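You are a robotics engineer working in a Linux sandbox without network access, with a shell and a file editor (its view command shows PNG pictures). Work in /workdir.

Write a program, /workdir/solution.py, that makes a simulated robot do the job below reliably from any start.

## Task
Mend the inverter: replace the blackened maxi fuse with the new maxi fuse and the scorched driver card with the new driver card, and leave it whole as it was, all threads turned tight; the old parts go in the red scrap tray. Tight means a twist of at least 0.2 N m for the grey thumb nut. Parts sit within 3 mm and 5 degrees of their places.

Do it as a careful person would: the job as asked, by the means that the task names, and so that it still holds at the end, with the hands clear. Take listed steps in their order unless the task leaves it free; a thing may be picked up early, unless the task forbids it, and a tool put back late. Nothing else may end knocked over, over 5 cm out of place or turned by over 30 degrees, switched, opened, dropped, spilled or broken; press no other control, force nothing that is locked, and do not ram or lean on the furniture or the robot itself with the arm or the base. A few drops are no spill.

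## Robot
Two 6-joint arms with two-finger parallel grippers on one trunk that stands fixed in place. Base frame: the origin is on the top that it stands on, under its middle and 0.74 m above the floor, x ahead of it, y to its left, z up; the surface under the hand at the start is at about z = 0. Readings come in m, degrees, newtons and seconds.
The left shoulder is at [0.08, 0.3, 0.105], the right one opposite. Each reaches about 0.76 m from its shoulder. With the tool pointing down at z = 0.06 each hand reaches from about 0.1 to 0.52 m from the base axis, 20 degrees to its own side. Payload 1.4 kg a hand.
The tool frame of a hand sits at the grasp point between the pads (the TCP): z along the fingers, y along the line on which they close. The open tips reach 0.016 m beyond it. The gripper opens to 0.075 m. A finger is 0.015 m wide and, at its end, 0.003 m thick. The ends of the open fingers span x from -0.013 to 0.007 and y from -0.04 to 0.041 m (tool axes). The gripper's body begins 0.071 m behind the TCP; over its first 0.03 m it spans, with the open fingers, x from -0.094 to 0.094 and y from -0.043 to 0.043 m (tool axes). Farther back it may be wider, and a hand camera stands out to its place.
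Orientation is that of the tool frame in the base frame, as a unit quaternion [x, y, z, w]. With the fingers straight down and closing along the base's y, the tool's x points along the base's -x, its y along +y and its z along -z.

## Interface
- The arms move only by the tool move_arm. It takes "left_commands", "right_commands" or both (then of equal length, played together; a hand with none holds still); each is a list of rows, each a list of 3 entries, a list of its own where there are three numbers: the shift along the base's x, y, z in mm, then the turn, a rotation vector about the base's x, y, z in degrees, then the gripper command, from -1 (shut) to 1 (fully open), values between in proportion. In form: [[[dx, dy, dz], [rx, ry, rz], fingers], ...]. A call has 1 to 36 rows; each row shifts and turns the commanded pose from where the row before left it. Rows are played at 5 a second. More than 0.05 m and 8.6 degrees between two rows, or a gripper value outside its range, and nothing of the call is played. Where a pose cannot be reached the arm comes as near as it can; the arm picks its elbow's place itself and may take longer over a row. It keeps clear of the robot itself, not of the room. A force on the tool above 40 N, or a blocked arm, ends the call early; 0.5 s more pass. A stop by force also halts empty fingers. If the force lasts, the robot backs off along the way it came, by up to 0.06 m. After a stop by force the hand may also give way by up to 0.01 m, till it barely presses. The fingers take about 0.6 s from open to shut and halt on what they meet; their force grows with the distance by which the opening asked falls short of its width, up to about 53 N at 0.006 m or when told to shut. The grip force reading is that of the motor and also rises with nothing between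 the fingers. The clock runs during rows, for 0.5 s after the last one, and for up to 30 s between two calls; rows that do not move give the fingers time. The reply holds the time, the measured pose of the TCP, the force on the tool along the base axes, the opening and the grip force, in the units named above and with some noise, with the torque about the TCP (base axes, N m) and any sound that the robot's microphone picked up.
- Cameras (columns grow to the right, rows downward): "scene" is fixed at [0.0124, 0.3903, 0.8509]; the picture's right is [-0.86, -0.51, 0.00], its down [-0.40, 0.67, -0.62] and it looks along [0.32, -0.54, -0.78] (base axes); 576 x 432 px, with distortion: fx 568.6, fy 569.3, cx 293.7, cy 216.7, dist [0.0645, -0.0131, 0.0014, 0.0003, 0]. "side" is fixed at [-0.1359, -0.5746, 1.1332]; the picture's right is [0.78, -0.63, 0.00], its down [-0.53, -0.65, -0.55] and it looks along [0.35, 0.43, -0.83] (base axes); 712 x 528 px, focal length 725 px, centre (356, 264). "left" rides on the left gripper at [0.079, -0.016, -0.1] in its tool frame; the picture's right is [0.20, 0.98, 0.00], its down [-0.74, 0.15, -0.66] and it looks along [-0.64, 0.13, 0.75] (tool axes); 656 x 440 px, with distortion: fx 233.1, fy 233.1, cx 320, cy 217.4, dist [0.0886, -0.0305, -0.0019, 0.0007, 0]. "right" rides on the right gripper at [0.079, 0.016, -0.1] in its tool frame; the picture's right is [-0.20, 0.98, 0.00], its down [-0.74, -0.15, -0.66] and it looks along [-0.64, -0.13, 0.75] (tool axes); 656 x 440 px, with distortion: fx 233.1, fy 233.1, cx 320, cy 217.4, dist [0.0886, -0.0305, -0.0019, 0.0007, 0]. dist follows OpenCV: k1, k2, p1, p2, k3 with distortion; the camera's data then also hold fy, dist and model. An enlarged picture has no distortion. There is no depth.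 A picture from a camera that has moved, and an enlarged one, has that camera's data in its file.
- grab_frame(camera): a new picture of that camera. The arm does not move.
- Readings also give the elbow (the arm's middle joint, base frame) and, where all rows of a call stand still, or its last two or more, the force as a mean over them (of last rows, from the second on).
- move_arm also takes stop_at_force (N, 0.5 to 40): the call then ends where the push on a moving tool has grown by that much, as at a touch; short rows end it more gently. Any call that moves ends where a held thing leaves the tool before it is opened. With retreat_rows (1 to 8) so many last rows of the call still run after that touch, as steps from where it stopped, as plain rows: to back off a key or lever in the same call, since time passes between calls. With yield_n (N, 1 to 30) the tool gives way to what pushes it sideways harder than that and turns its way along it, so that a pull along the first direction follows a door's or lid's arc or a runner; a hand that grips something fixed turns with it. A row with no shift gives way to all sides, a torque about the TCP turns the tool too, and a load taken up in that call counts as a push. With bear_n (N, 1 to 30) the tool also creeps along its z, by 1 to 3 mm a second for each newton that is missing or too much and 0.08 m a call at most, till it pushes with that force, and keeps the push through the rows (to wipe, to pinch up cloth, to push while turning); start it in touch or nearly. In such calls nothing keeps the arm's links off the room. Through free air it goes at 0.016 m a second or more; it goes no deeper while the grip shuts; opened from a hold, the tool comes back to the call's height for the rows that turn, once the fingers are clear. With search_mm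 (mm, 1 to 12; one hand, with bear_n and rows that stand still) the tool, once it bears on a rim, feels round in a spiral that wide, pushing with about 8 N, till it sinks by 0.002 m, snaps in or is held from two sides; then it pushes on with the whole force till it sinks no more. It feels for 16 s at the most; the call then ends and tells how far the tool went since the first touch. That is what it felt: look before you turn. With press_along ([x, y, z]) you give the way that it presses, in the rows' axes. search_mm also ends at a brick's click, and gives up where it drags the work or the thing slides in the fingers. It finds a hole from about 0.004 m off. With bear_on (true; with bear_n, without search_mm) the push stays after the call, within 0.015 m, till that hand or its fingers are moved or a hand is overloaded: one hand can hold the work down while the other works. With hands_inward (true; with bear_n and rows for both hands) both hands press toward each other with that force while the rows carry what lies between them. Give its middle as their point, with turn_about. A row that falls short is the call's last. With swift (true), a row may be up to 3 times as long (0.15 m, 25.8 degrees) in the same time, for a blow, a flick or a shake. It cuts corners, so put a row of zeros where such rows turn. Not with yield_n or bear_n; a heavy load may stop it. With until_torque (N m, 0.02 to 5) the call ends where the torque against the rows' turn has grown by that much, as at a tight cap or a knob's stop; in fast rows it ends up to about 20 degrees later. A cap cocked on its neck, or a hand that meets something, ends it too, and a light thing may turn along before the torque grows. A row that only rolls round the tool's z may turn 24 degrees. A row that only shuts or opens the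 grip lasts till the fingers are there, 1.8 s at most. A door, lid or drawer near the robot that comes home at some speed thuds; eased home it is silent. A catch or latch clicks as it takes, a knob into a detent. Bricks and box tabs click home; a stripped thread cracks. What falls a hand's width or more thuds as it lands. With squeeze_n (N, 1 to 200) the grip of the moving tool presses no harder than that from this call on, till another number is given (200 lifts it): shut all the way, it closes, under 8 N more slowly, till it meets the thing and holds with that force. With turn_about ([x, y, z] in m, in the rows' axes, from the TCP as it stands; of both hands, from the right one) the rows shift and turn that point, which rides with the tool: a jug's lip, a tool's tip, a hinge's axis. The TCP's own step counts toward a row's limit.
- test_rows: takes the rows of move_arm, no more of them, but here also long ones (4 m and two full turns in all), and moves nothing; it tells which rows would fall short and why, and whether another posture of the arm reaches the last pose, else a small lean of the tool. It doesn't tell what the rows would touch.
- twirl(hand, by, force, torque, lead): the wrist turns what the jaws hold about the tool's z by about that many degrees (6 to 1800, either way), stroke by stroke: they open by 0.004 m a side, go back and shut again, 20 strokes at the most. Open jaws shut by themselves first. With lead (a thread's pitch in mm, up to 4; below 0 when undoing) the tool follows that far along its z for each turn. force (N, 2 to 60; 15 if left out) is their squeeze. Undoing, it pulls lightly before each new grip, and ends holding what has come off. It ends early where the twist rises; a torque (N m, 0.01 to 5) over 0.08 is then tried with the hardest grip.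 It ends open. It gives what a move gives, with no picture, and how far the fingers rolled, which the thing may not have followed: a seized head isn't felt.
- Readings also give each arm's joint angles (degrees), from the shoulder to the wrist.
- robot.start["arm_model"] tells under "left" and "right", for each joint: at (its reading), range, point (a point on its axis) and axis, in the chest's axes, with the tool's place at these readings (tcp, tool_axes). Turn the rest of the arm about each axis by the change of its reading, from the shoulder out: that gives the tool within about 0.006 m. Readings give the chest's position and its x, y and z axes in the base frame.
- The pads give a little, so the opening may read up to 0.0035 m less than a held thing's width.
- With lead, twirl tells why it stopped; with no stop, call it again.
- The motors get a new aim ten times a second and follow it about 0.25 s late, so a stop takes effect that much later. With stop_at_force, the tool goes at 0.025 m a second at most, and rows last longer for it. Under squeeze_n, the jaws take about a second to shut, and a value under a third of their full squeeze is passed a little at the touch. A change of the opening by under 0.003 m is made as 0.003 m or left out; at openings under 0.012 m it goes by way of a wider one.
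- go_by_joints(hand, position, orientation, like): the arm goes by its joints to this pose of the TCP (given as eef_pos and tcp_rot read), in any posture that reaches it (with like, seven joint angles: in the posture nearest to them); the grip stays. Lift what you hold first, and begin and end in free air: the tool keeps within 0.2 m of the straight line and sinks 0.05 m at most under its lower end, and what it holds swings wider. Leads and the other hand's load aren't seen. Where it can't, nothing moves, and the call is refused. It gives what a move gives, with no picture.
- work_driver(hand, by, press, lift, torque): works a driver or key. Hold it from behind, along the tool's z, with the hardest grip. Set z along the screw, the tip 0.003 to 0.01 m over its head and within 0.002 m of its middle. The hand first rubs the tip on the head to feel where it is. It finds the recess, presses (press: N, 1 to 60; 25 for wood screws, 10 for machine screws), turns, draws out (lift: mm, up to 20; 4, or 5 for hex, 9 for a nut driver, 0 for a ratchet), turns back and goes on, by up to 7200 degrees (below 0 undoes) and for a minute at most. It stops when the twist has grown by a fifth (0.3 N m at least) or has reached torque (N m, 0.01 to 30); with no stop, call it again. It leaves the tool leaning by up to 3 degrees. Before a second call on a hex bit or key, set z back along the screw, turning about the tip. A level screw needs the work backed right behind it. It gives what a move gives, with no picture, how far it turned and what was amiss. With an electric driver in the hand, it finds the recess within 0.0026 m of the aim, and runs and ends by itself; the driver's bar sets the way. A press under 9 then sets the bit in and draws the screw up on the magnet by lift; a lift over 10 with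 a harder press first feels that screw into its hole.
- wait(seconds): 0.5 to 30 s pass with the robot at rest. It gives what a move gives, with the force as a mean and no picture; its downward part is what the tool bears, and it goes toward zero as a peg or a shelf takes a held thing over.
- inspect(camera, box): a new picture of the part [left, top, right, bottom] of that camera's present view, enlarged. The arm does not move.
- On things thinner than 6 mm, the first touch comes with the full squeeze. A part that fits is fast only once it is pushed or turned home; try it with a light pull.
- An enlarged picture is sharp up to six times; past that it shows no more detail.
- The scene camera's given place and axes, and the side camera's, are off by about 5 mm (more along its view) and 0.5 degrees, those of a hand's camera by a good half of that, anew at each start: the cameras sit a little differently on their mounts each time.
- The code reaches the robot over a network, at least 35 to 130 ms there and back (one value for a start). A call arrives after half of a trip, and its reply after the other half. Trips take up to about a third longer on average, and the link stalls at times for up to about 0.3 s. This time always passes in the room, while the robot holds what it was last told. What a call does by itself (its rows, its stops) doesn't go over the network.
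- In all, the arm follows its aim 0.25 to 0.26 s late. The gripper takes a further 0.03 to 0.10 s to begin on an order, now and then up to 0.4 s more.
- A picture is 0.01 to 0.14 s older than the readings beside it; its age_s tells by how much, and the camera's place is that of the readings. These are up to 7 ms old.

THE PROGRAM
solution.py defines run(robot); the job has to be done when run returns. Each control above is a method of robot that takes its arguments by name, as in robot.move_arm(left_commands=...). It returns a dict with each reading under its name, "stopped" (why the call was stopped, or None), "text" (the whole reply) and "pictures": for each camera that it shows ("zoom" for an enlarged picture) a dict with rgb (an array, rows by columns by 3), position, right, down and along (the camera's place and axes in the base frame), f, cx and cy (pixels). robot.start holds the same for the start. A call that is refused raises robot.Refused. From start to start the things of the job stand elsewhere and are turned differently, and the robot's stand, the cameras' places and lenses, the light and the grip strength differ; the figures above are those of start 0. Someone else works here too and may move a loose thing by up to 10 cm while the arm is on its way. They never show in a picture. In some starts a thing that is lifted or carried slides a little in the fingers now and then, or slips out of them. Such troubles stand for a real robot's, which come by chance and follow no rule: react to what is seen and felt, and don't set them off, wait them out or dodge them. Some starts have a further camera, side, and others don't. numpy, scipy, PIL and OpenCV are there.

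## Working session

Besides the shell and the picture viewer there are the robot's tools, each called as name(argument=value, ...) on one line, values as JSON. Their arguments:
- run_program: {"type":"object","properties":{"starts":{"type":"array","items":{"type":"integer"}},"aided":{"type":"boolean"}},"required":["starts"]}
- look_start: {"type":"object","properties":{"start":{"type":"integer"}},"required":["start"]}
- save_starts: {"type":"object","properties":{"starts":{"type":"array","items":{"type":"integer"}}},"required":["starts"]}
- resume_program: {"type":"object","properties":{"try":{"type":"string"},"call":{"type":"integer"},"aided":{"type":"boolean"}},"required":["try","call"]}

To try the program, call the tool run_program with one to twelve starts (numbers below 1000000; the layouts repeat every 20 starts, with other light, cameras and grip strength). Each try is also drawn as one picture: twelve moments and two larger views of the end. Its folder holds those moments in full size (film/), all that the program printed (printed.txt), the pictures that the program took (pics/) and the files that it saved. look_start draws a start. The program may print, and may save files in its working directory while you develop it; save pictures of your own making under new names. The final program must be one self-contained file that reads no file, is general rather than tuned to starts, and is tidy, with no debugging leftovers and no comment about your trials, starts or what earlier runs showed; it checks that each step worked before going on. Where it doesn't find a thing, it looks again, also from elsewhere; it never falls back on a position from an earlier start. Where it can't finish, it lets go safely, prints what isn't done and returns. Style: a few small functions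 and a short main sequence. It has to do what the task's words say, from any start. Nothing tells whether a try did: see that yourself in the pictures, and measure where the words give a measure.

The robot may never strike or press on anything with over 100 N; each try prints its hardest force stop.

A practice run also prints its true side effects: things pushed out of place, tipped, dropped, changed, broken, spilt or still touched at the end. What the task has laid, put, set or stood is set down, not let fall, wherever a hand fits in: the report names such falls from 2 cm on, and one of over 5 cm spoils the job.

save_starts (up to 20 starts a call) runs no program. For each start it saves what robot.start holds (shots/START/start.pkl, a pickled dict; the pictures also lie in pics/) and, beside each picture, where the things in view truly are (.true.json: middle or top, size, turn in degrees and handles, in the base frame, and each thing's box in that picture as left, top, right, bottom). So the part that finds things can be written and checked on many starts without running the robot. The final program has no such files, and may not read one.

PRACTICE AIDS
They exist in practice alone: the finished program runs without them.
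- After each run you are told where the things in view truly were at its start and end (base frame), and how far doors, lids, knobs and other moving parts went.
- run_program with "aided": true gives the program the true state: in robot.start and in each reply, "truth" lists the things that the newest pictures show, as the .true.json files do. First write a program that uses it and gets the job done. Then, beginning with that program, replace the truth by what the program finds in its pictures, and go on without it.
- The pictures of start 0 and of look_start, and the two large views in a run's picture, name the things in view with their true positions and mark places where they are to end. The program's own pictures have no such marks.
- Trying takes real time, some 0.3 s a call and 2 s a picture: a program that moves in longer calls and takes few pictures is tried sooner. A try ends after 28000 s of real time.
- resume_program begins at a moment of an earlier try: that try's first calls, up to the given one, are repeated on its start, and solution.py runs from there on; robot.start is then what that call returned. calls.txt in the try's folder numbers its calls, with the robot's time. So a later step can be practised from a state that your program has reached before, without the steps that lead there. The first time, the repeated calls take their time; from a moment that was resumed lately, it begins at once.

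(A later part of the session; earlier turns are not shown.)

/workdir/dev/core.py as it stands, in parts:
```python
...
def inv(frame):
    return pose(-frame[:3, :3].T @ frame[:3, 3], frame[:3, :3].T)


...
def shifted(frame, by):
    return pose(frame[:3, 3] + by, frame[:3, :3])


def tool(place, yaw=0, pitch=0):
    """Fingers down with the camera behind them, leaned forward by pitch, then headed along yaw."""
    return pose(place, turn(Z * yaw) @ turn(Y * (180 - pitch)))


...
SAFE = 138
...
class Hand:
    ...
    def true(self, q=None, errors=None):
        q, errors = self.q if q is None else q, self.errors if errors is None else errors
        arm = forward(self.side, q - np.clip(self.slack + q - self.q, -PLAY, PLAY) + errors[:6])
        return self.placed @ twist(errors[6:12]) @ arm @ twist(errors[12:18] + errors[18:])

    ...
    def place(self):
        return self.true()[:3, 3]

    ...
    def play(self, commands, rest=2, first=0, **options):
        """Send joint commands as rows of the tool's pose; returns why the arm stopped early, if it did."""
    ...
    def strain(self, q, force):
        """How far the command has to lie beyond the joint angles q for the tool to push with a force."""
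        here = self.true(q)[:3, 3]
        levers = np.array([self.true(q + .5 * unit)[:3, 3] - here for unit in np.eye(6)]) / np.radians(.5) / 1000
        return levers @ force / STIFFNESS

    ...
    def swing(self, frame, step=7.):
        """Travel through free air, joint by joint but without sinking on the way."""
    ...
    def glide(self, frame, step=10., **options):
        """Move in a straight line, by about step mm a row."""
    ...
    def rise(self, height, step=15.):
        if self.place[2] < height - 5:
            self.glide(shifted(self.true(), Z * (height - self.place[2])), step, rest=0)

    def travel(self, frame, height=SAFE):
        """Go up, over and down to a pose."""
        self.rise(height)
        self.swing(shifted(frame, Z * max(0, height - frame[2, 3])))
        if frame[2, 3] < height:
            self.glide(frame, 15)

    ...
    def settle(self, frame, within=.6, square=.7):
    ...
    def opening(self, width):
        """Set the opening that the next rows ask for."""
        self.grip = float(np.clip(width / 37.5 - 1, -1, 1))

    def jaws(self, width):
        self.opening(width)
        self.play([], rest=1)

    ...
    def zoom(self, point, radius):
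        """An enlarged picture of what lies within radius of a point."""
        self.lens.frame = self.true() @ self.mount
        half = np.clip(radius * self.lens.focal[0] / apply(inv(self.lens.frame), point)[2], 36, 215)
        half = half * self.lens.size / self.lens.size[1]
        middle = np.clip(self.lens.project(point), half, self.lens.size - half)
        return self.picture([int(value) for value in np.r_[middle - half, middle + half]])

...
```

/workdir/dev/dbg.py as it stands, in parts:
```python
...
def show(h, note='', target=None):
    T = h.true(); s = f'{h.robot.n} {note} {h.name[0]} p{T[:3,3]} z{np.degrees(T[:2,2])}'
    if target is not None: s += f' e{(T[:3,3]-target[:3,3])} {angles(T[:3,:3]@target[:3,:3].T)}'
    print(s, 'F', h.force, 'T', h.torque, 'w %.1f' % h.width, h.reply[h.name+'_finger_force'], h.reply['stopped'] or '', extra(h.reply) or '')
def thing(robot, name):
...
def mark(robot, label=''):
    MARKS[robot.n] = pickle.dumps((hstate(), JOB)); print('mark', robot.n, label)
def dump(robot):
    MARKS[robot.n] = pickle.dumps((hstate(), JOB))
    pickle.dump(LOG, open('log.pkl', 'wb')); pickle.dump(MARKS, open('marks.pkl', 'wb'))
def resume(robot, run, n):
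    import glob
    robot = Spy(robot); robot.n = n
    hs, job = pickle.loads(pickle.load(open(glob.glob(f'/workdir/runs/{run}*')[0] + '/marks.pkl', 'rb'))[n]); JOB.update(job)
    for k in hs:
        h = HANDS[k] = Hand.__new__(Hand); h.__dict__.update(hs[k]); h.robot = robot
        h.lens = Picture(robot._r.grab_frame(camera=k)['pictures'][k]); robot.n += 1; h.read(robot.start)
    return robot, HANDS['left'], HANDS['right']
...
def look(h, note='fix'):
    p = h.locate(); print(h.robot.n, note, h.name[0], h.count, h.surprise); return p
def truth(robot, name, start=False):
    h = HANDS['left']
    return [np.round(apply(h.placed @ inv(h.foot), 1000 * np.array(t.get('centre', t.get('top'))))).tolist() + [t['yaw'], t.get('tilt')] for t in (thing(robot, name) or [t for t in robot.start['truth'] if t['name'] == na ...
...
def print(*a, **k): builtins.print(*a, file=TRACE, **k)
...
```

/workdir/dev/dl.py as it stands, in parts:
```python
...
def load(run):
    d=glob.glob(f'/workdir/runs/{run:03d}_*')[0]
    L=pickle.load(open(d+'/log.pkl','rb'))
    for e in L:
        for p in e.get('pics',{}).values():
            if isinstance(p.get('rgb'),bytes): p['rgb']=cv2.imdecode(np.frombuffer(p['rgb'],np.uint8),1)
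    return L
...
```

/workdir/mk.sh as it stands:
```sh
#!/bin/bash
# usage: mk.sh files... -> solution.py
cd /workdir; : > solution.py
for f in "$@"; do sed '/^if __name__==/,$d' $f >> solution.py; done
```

View /tmp/m.png

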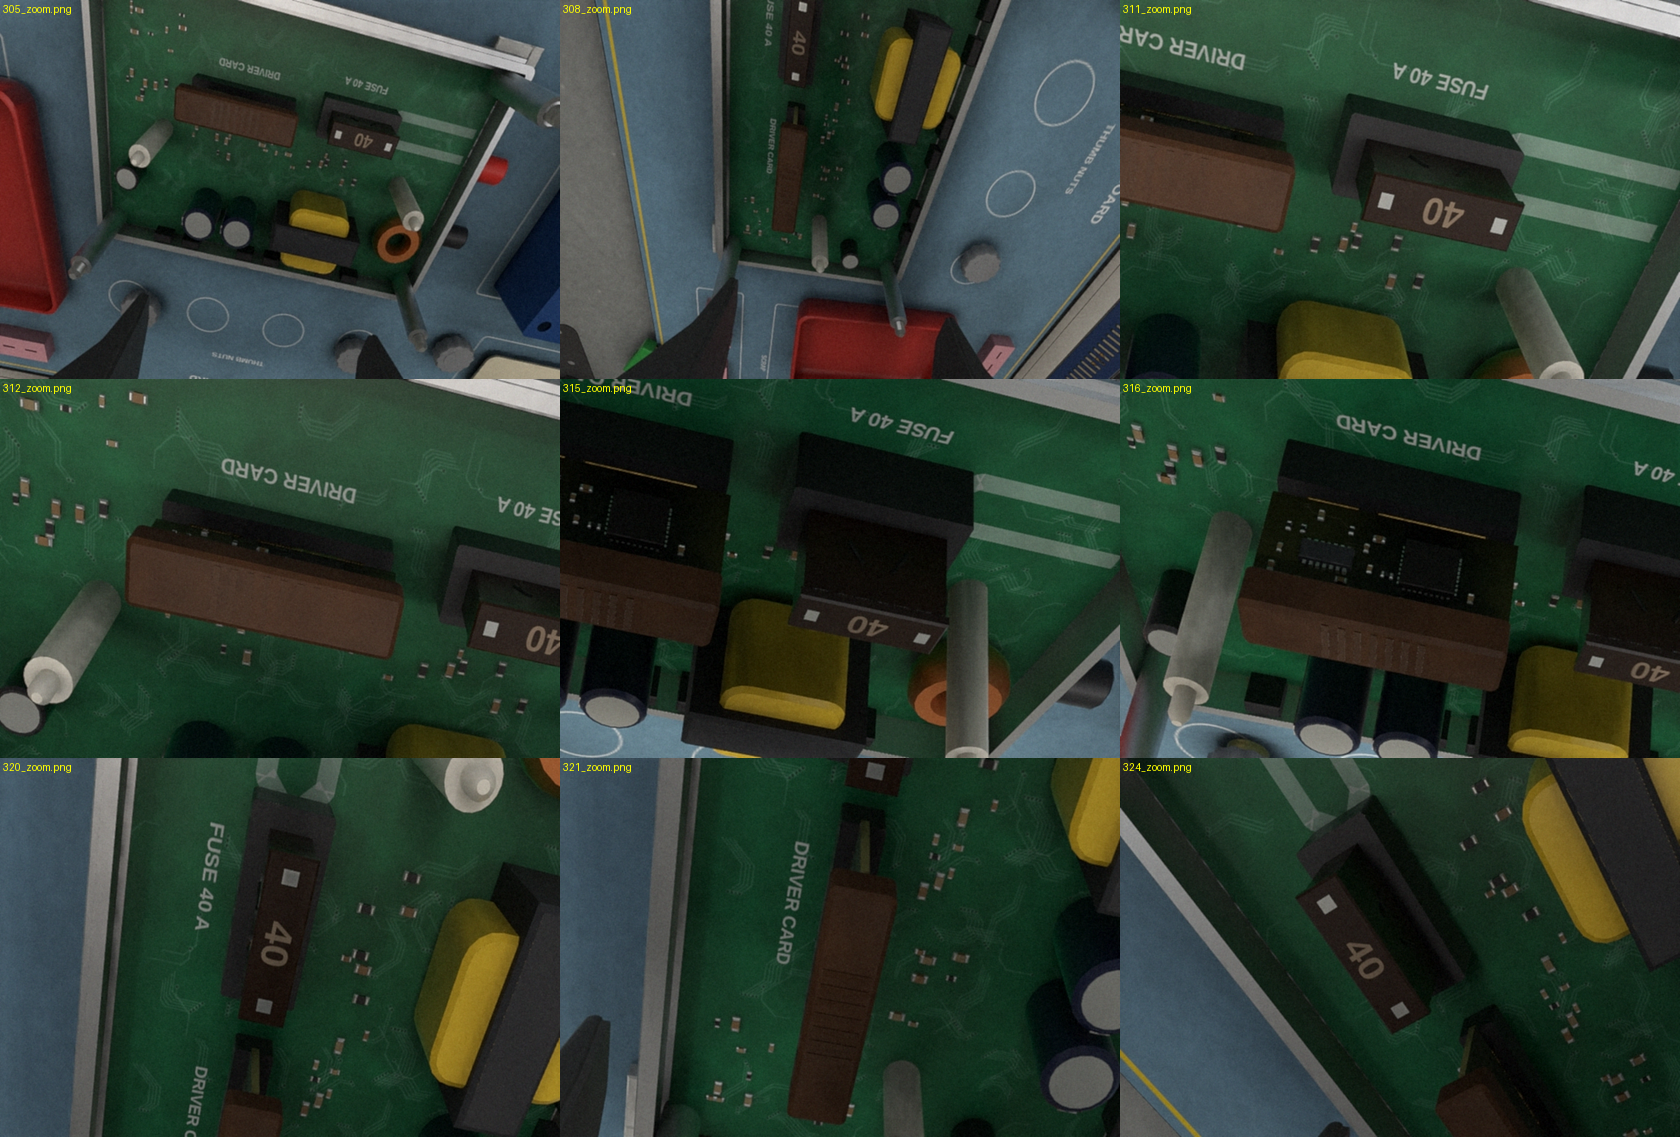

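```bash
cd /workdir && cat > dev/e10.py <<'E'
def views(h, point, radius, poses, tag):
    for p, yaw, pitch in poses:
        h.swing(tool(p, yaw, pitch)); look(h); h.robot.tag = tag
        for q in point: h.zoom(np.array(q, float), radius)
        h.robot.tag = ''
def pull(h, name, top, thick):
    robot = h.robot; f = tool(top + Z * 3, -90, 10)
    h.opening(thick + 14); h.travel(shifted(f, Z * 30), 115); look(h); h.settle(shifted(f, Z * 30), 1); h.glide(f, 5); look(h); h.settle(f); h.jaws(0); show(h, 'grip', f)
    q = h.q.copy(); c = h.command.copy(); f = h.true()
    for F in range(4, 33, 3):
        h.play([c + h.strain(q, Z * F)]); show(h, 'pull %d' % F, f); print(truth(robot, name), truth(robot, 'inverter chassis'))
        if h.place[2] > f[2, 3] + 8: break
    up = shifted(f, Z * 18); h.glide(up); h.settle(up); look(h); robot.tag = 'held'; h.zoom(top, 45); robot.tag = ''; mark(robot, name)
    for d in ((0, 0), (1, 0), (2, 0), (-1.5, 0), (0, 1.5), (0, -3)):
        a = shifted(f, np.r_[d, 15]); h.glide(a); h.settle(a, .4); show(h, 'above', f)
        h.glide(shifted(f, np.r_[d, 4]), 2); show(h, 'down %s' % (d,), f); print(truth(robot, name))
    h.glide(up); h.settle(shifted(f, Z * 15), .4); h.glide(shifted(f, Z * 4), 2); q = h.q.copy(); c = h.command.copy()
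    for F in range(2, 27, 4):
        h.play([c + h.strain(q, -Z * F)]); show(h, 'push %d' % F, f); print(truth(robot, name))
    h.play([c]); h.play([c + h.strain(q, Z * k) for k in (10, 20, 25)]); h.rise(115); show(h, 'out')
def run(robot):
    robot, L, R = resume(robot, '013_start19', 281); W = L.placed @ inv(L.foot)
    try:
        for name, top, thick, y in (('blackened maxi fuse', (-23.5, 30, 54), 9, 0), ('scorched driver card', (-21.5, -24, 61), 12, 30)):
            pull(L, name, np.array(top), thick)
            f = tool((45 + y, -172, 50), -90, 10); L.travel(f); L.jaws(30); L.rise(SAFE)
        mark(robot, 'empty'); L.jaws(75)
        views(L, [(-22, 30, 33), (-22, -24, 33)], 30, [((20, 0, 110), 0, 0), ((-30, 0, 100), 0, 30), ((-20, -30, 110), -90, 0), ((0, -30, 120), -130, 0)], 'in')
    finally: dump(robot)
E
./mk.sh dev/core.py dev/dbg.py dev/job1.py dev/e10.py; tail -2 runs/013_start19/calls.txt; python3 -c "
import pickle; print(pickle.load(open('runs/013_start19/marks.pkl','rb')).keys())"
```

```text
279 530.9 s inspect
280 531.1 s inspect
dict_keys([257, 280])
```

```bash
cd /workdir && sed -i "s/'013_start19', 281/'013_start19', 280/" dev/e10.py && sed -i "s/ h.reply\['stopped'\] or '', extra(h.reply) or '')/ (h.reply['stopped'] or '')[:90], [l for l in extra(h.reply) if not l.startswith('stop')] or '')/" dev/dbg.py && ./mk.sh dev/core.py dev/dbg.py dev/job1.py dev/e10.py
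```

```text
(no output)
```

resume_program(try="013_start19", call=280, aided=true)

```text
start 19: the program ran to its end; ended at 825 s after 232 calls; force stops 1, the hardest at 43 N; side effects: none; picture: runs/014_start19/film.png
truly, at the start (base frame, m): inverter guard middle [0.275, 0.0, 0.069], turned -90.0 degrees; inverter cover middle [0.275, 0.0, 0.067], turned -90.0 degrees; new maxi fuse middle [0.064, -0.123, 0.005], turned 30.0 degrees; new driver card middle [0.16, -0.229, 0.012], turned -122.0 degrees; grey thumb nut middle [0.224, 0.086, 0.088], turned -90.0 degrees; grey thumb nut middle [0.326, 0.086, 0.088], turned -90.0 degrees; grey thumb nut middle [0.223, -0.086, 0.088], turned -90.0 degrees; grey thumb nut middle [0.326, -0.086, 0.088], turned -90.0 degrees; inv scrap top [0.338, -0.172, 0.012], turned -178.0 degrees; red scrap tray middle [0.338, -0.172, 0.021], turned -178.0 degrees; repair kit board middle [0.325, 0.0, 0.011], turned -90.0 degrees; inverter chassis middle [0.275, 0.006, 0.048], turned -90.0 degrees; inverter leaflet middle [0.593, 0.0, 0.133], turned -90.0 degrees
truly, at the end (base frame, m): inverter guard middle [0.413, 0.244, 0.022], turned -90.0 degrees; inverter cover middle [0.264, 0.244, 0.045], turned -90.0 degrees; new maxi fuse middle [0.064, -0.123, 0.005], turned 30.0 degrees; new driver card middle [0.157, -0.228, 0.011], turned -119.0 degrees; grey thumb nut middle [0.394, 0.081, 0.017], turned 22.0 degrees; grey thumb nut middle [0.374, 0.147, 0.017], turned -64.0 degrees; grey thumb nut middle [0.391, -0.073, 0.017], turned 142.0 degrees; blackened maxi fuse middle [0.325, -0.179, 0.017], turned -6.0 degrees; scorched driver card middle [0.242, -0.03, 0.043], turned -86.0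 degrees; inv scrap top [0.338, -0.172, 0.012], turned -178.0 degrees; inverter chassis middle [0.263, 0.002, 0.049], turned -86.0 degrees; repair kit board middle [0.325, 0.0, 0.011], turned -90.0 degrees; red scrap tray middle [0.338, -0.172, 0.021], turned -178.0 degrees; inverter leaflet middle [0.593, 0.0, 0.133], turned -90.0 degrees
```

```bash
cd /workdir && sed 's/ l p\[[^]]*\] z\[[^]]*\]//; s/T \[[^]]*\]//' runs/014_start19/trace.txt | grep -v "^\[" | cut -c1-140
```

```text
285 fix l 149 [ 0.98 -0.22 -0.52  0.16 -0.14 -0.25]
289 fix l 143 [ 0.45  0.05 -0.3   0.06 -0.02 -0.12]
296 grip e[ 0.35 -0.44  0.02] [-0.36  0.01 -0.15] F [ 0.6 -3.9 -0.9]  w 8.1 54.3  
297 pull 4 e[ 0.21 -0.17  0.22] [-0.04 -0.03  0.01] F [ 0.2 -2.4 -4.6]  w 8.1 53.8  
298 pull 7 e[ 0.43 -0.08  0.63] [-0.1  -0.07  0.05] F [ 0.6 -1.9 -5.9]  w 8.1 53.9  
299 pull 10 e[ 0.56 -0.12  1.22] [-0.24 -0.08  0.09] F [ 0.9 -2.2 -8.3]  w 8.1 54.1  
300 pull 13 e[ 0.97 -0.05  3.98] [-0.63 -0.27  0.15] F [  0.5  -0.1 -11.1]  w 8.1 54.3  
301 pull 16 e[ 1.14 -0.36  6.33] [-0.9  -0.47  0.14] F [ -1.1   0.9 -13.7]  w 8.1 53.9  
302 pull 19 e[ 1.32 -0.49  9.08] [-1.15 -0.7   0.14] F [ -1.3   0.6 -14.9]  w 8.1 53.8  
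312 fix l 123 [ 0.46 -1.13  0.7   0.27  0.12  0.19]
mark 313 blackened maxi fuse
322 above e[ 0.73 -0.07 13.89] [-0.17 -0.82 -0.06] F [ 4.3 -3.3 -7.7]  w 8.1 54.4  
323 down (0, 0) e[ 0.68 -0.03  7.63] [-0.37 -0.92  0.08] F [-2.5  0.5 -5.9]  w 8.1 53.5  
332 above e[ 1.42 -0.15 19.25] [-0.63 -0.52 -0.15] F [0.6 0.1 1.7]  w 8.1 53.7  
333 down (1, 0) e[-0.91  1.75 11.34] [-0.23 -0.18 -0.28] F [0.8 1.  3.4]  w 7.8 53.9  
342 above e[ 1.66  0.68 14.28] [0.2  0.26 0.02] F [-0.8  0.9 -3.4]  w 7.8 53.9  
343 down (2, 0) e[-0.02  1.3   9.31] [ 0.32  0.34 -0.16] F [ 2.1 -2.   5.8]  w 7.8 53.6  
352 above e[-1.45  0.09 14.3 ] [0.06 0.14 0.24] F [ 4.4 -3.6  0.4]  w 7.8 53.6  
353 down (-1.5, 0) e[-1.19  0.59  9.85] [ 0.13 -0.04 -0.39] F [ 1.7 -2.1  7.7]  w 7.8 54.0  
357 above e[ 0.08  1.61 15.3 ] [0.47 0.2  0.3 ] F [-2.8  5.8 -2.3]  w 7.8 53.9  
358 down (0, 1.5) e[-0.55  0.92  9.95] [0.15 0.23 0.08] F [ 1.7 -0.1  5.6]  w 7.8 53.5  
367 above e[-0.29 -2.76 15.53] [-0.2   0.04 -0.12] F [ 4.  -4.9  2. ]  w 7.8 53.6  
368 down (0, -3) e[-0.87 -2.26 12.56] [-0.31 -0.18  0.15] F [ 3.  -2.5  9.8]  w 7.8 54.0  
379 push 2 e[-0.43  0.97  8.58] [ 0.17  0.08 -0.34] F [-0.2  0.9  7.8]  w 7.8 54.0  
380 push 6 e[-0.48  1.12  6.4 ] [ 0.2   0.1  -0.34] F [-0.1  1.1  9.5]  w 7.8 53.9  
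381 push 10 e[-1.01  1.07  5.09] [ 0.22  0.11 -0.42] F [ 1.9 -1.3 13.1]  w 7.8 54.1  
382 push 14 e[-1.41  0.89  3.98] [ 0.27  0.04 -0.53] F [ 1.7  0.  15.5]  w 7.8 53.6  
383 push 18 e[-1.37  0.98 -0.26] [ 0.46  0.17 -0.53] F [ 0.6  1.5 16.9]  w 7.8 54.2  ['heard: snap']
384 push 22 e[-1.45  1.1  -0.64] [ 0.47  0.18 -0.53] F [ 1.4  0.6 20.7]  w 7.8 53.7  
385 push 26 e[-2.04  1.8  -1.89] [ 0.69  0.33 -0.54] F [-0.5  0.5 22.9]  w 7.8 53.7  
388 out F [ -4.8   4.8 -16. ]  w 7.8 54.4  
396 fix l 135 [ 0.95 -0.6   0.99 -0.    0.16 -0.35]
401 fix l 126 [-0.61  0.21 -1.4   0.02 -0.09 -0.07]
410 grip e[ 1.77  1.98 14.37] [-0.66 -1.57 -0.12] F [-2.   1.7  4.2]  w 17.7 0.2 stopped in row 1 (left hand): the force on the tool passed 
411 pull 4 e[-5.39  0.41  1.17] [-0.29  1.53  0.01] F [-0.3 -0.1  1.9]  w 0.0 41.3  
412 pull 7 e[-3.81  1.05  1.83] [-0.14  0.94  0.1 ] F [ 0.2  0.7 -1.2]  w 0.0 41.8  
413 pull 10 e[-2.44 -0.55  3.81] [-0.5   0.57  0.17] F [-0.3 -0.5 -2.9]  w 0.0 41.3  
414 pull 13 e[-1.41 -2.45 10.94] [-1.7  -0.17  0.13] F [ 0.6 -0.5 -1.7]  w 0.0 41.6  
424 fix l 159 [ 0.07  0.25 -0.05 -0.08  0.11 -0.12]
mark 425 scorched driver card
427 above e[-0.23  0.23 14.91] [ 0.39  0.04 -0.02] F [-1.1 -0.4  2.1]  w 0.0 41.7  
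428 down (0, 0) e[0.4  0.48 3.59] [0.18 0.05 0.07] F [ 2.6 -3.8  1.9]  w 0.0 41.5  
437 above e[ 0.53  0.15 15.18] [-0.3   0.09 -0.23] F [ 0.4 -1.2  2.5]  w 0.0 41.3  
438 down (1, 0) e[0.99 0.12 6.86] [-0.36 -0.13 -0.07] F [2.  0.2 2.6]  w 0.0 41.7  
443 above e[ 2.07  0.21 15.25] [ 0.4 -0.1  0. ] F [-1.3  1.7 -3.2]  w 0.0 41.5  
444 down (2, 0) e[1.18 1.54 5.49] [0.46 0.17 0.01] F [ 2.8 -5.8  1.3]  w 0.0 41.9  
453 above e[-0.94 -0.06 13.62] [0.09 0.42 0.29] F [ 3.9 -3.5  1.1]  w 0.0 41.8  
454 down (-1.5, 0) e[-0.98 -0.35  6.3 ] [0.02 0.37 0.2 ] F [ 3.  -4.7  2.5]  w 0.0 41.8  
461 above e[-0.22  1.38 14.88] [ 0.38  0.02 -0.24] F [ 1.6 -3.5  0.8]  w 0.0 41.9  
462 down (0, 1.5) e[-1.07  1.58  6.22] [ 0.27  0.28 -0.29] F [ 2.1 -4.9  1.9]  w 0.0 41.6  
471 above e[ 1.32 -2.3  17.35] [-0.04 -0.02  0.48] F [-1.5  1.9 -0.8]  w 0.0 41.5  
472 down (0, -3) e[-0.45 -2.87  5.67] [-0.15  0.06  0.2 ] F [ 1.5 -0.6  1.9]  w 0.0 41.3  
483 push 2 e[-2.47  2.93 -0.14] [ 1.01  0.79 -0.06] F [ 2.  -5.2  2. ]  w 0.0 41.3  
484 push 6 e[-3.42  4.61 -2.66] [ 1.42  1.04 -0.05] F [ 0.8 -1.9  2.8]  w 0.0 42.0  
485 push 10 e[-5.74  7.46 -7.03] [ 1.96  1.6  -0.07] F [-1.   0.6  1.7]  w 0.0 41.5  
486 push 14 e[ -5.76   8.28 -12.6 ] [2.44 1.94 0.  ] F [-0.2 -1.5  3.7]  w 0.0 41.2  
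487 push 18 e[ -5.58   9.03 -22.65] [3.33 2.53 0.09] F [1.1 0.  3.3]  w 0.0 41.5  
488 push 22 e[ -5.49  10.32 -30.59] [4.35 3.16 0.21] F [ 1.  -0.4  4.1]  w 0.0 41.8  
489 push 26 e[ -5.86  11.78 -37.21] [5.16 3.65 0.28] F [ 1.7 -0.1  6.2]  w 0.0 41.5  
491 out F [ 1.3 -0.6 -2.4]  w 0.0 41.7  
mark 495 empty
498 fix l 165 [-0.3   0.86  0.57  0.06  0.03 -0.1 ]
502 fix l 109 [-0.12  0.54  0.99 -0.13  0.06  0.12]
506 fix l 195 [-1.05 -0.49 -0.34  0.01  0.03 -0.07]
510 fix l 189 [ 0.42  0.14  0.96 -0.16  0.14  0.25]
```

```bash
cd /workdir && ls dev runs && wc -l dev/*.py
```

```text
dev:
base0.py
core.py
dbg.py
dl.py
e1.py
e10.py
e2.py
e3.py
e4.py
e5.py
e6.py
e7.py
e8.py
e9.py
job0.py
job1.py
kin.py
kin0.py
vis0.py

runs:
002_start9
003_start9
004_start9
005_start12
005_start4
005_start5
006_start4
007_start4
008_start4
009_start4
010_start4
011_start1
011_start12
011_start4
011_start5
012_start1
012_start19
012_start3
012_start4
013_start19
014_start19
   43 dev/base0.py
  555 dev/core.py
   58 dev/dbg.py
   25 dev/dl.py
   25 dev/e1.py
   29 dev/e10.py
   23 dev/e2.py
   15 dev/e3.py
   22 dev/e4.py
   18 dev/e5.py
   15 dev/e6.py
   26 dev/e7.py
   12 dev/e8.py
   17 dev/e9.py
   77 dev/job0.py
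   57 dev/job1.py
   61 dev/kin.py
   18 dev/kin0.py
   78 dev/vis0.py
 1174 total
```

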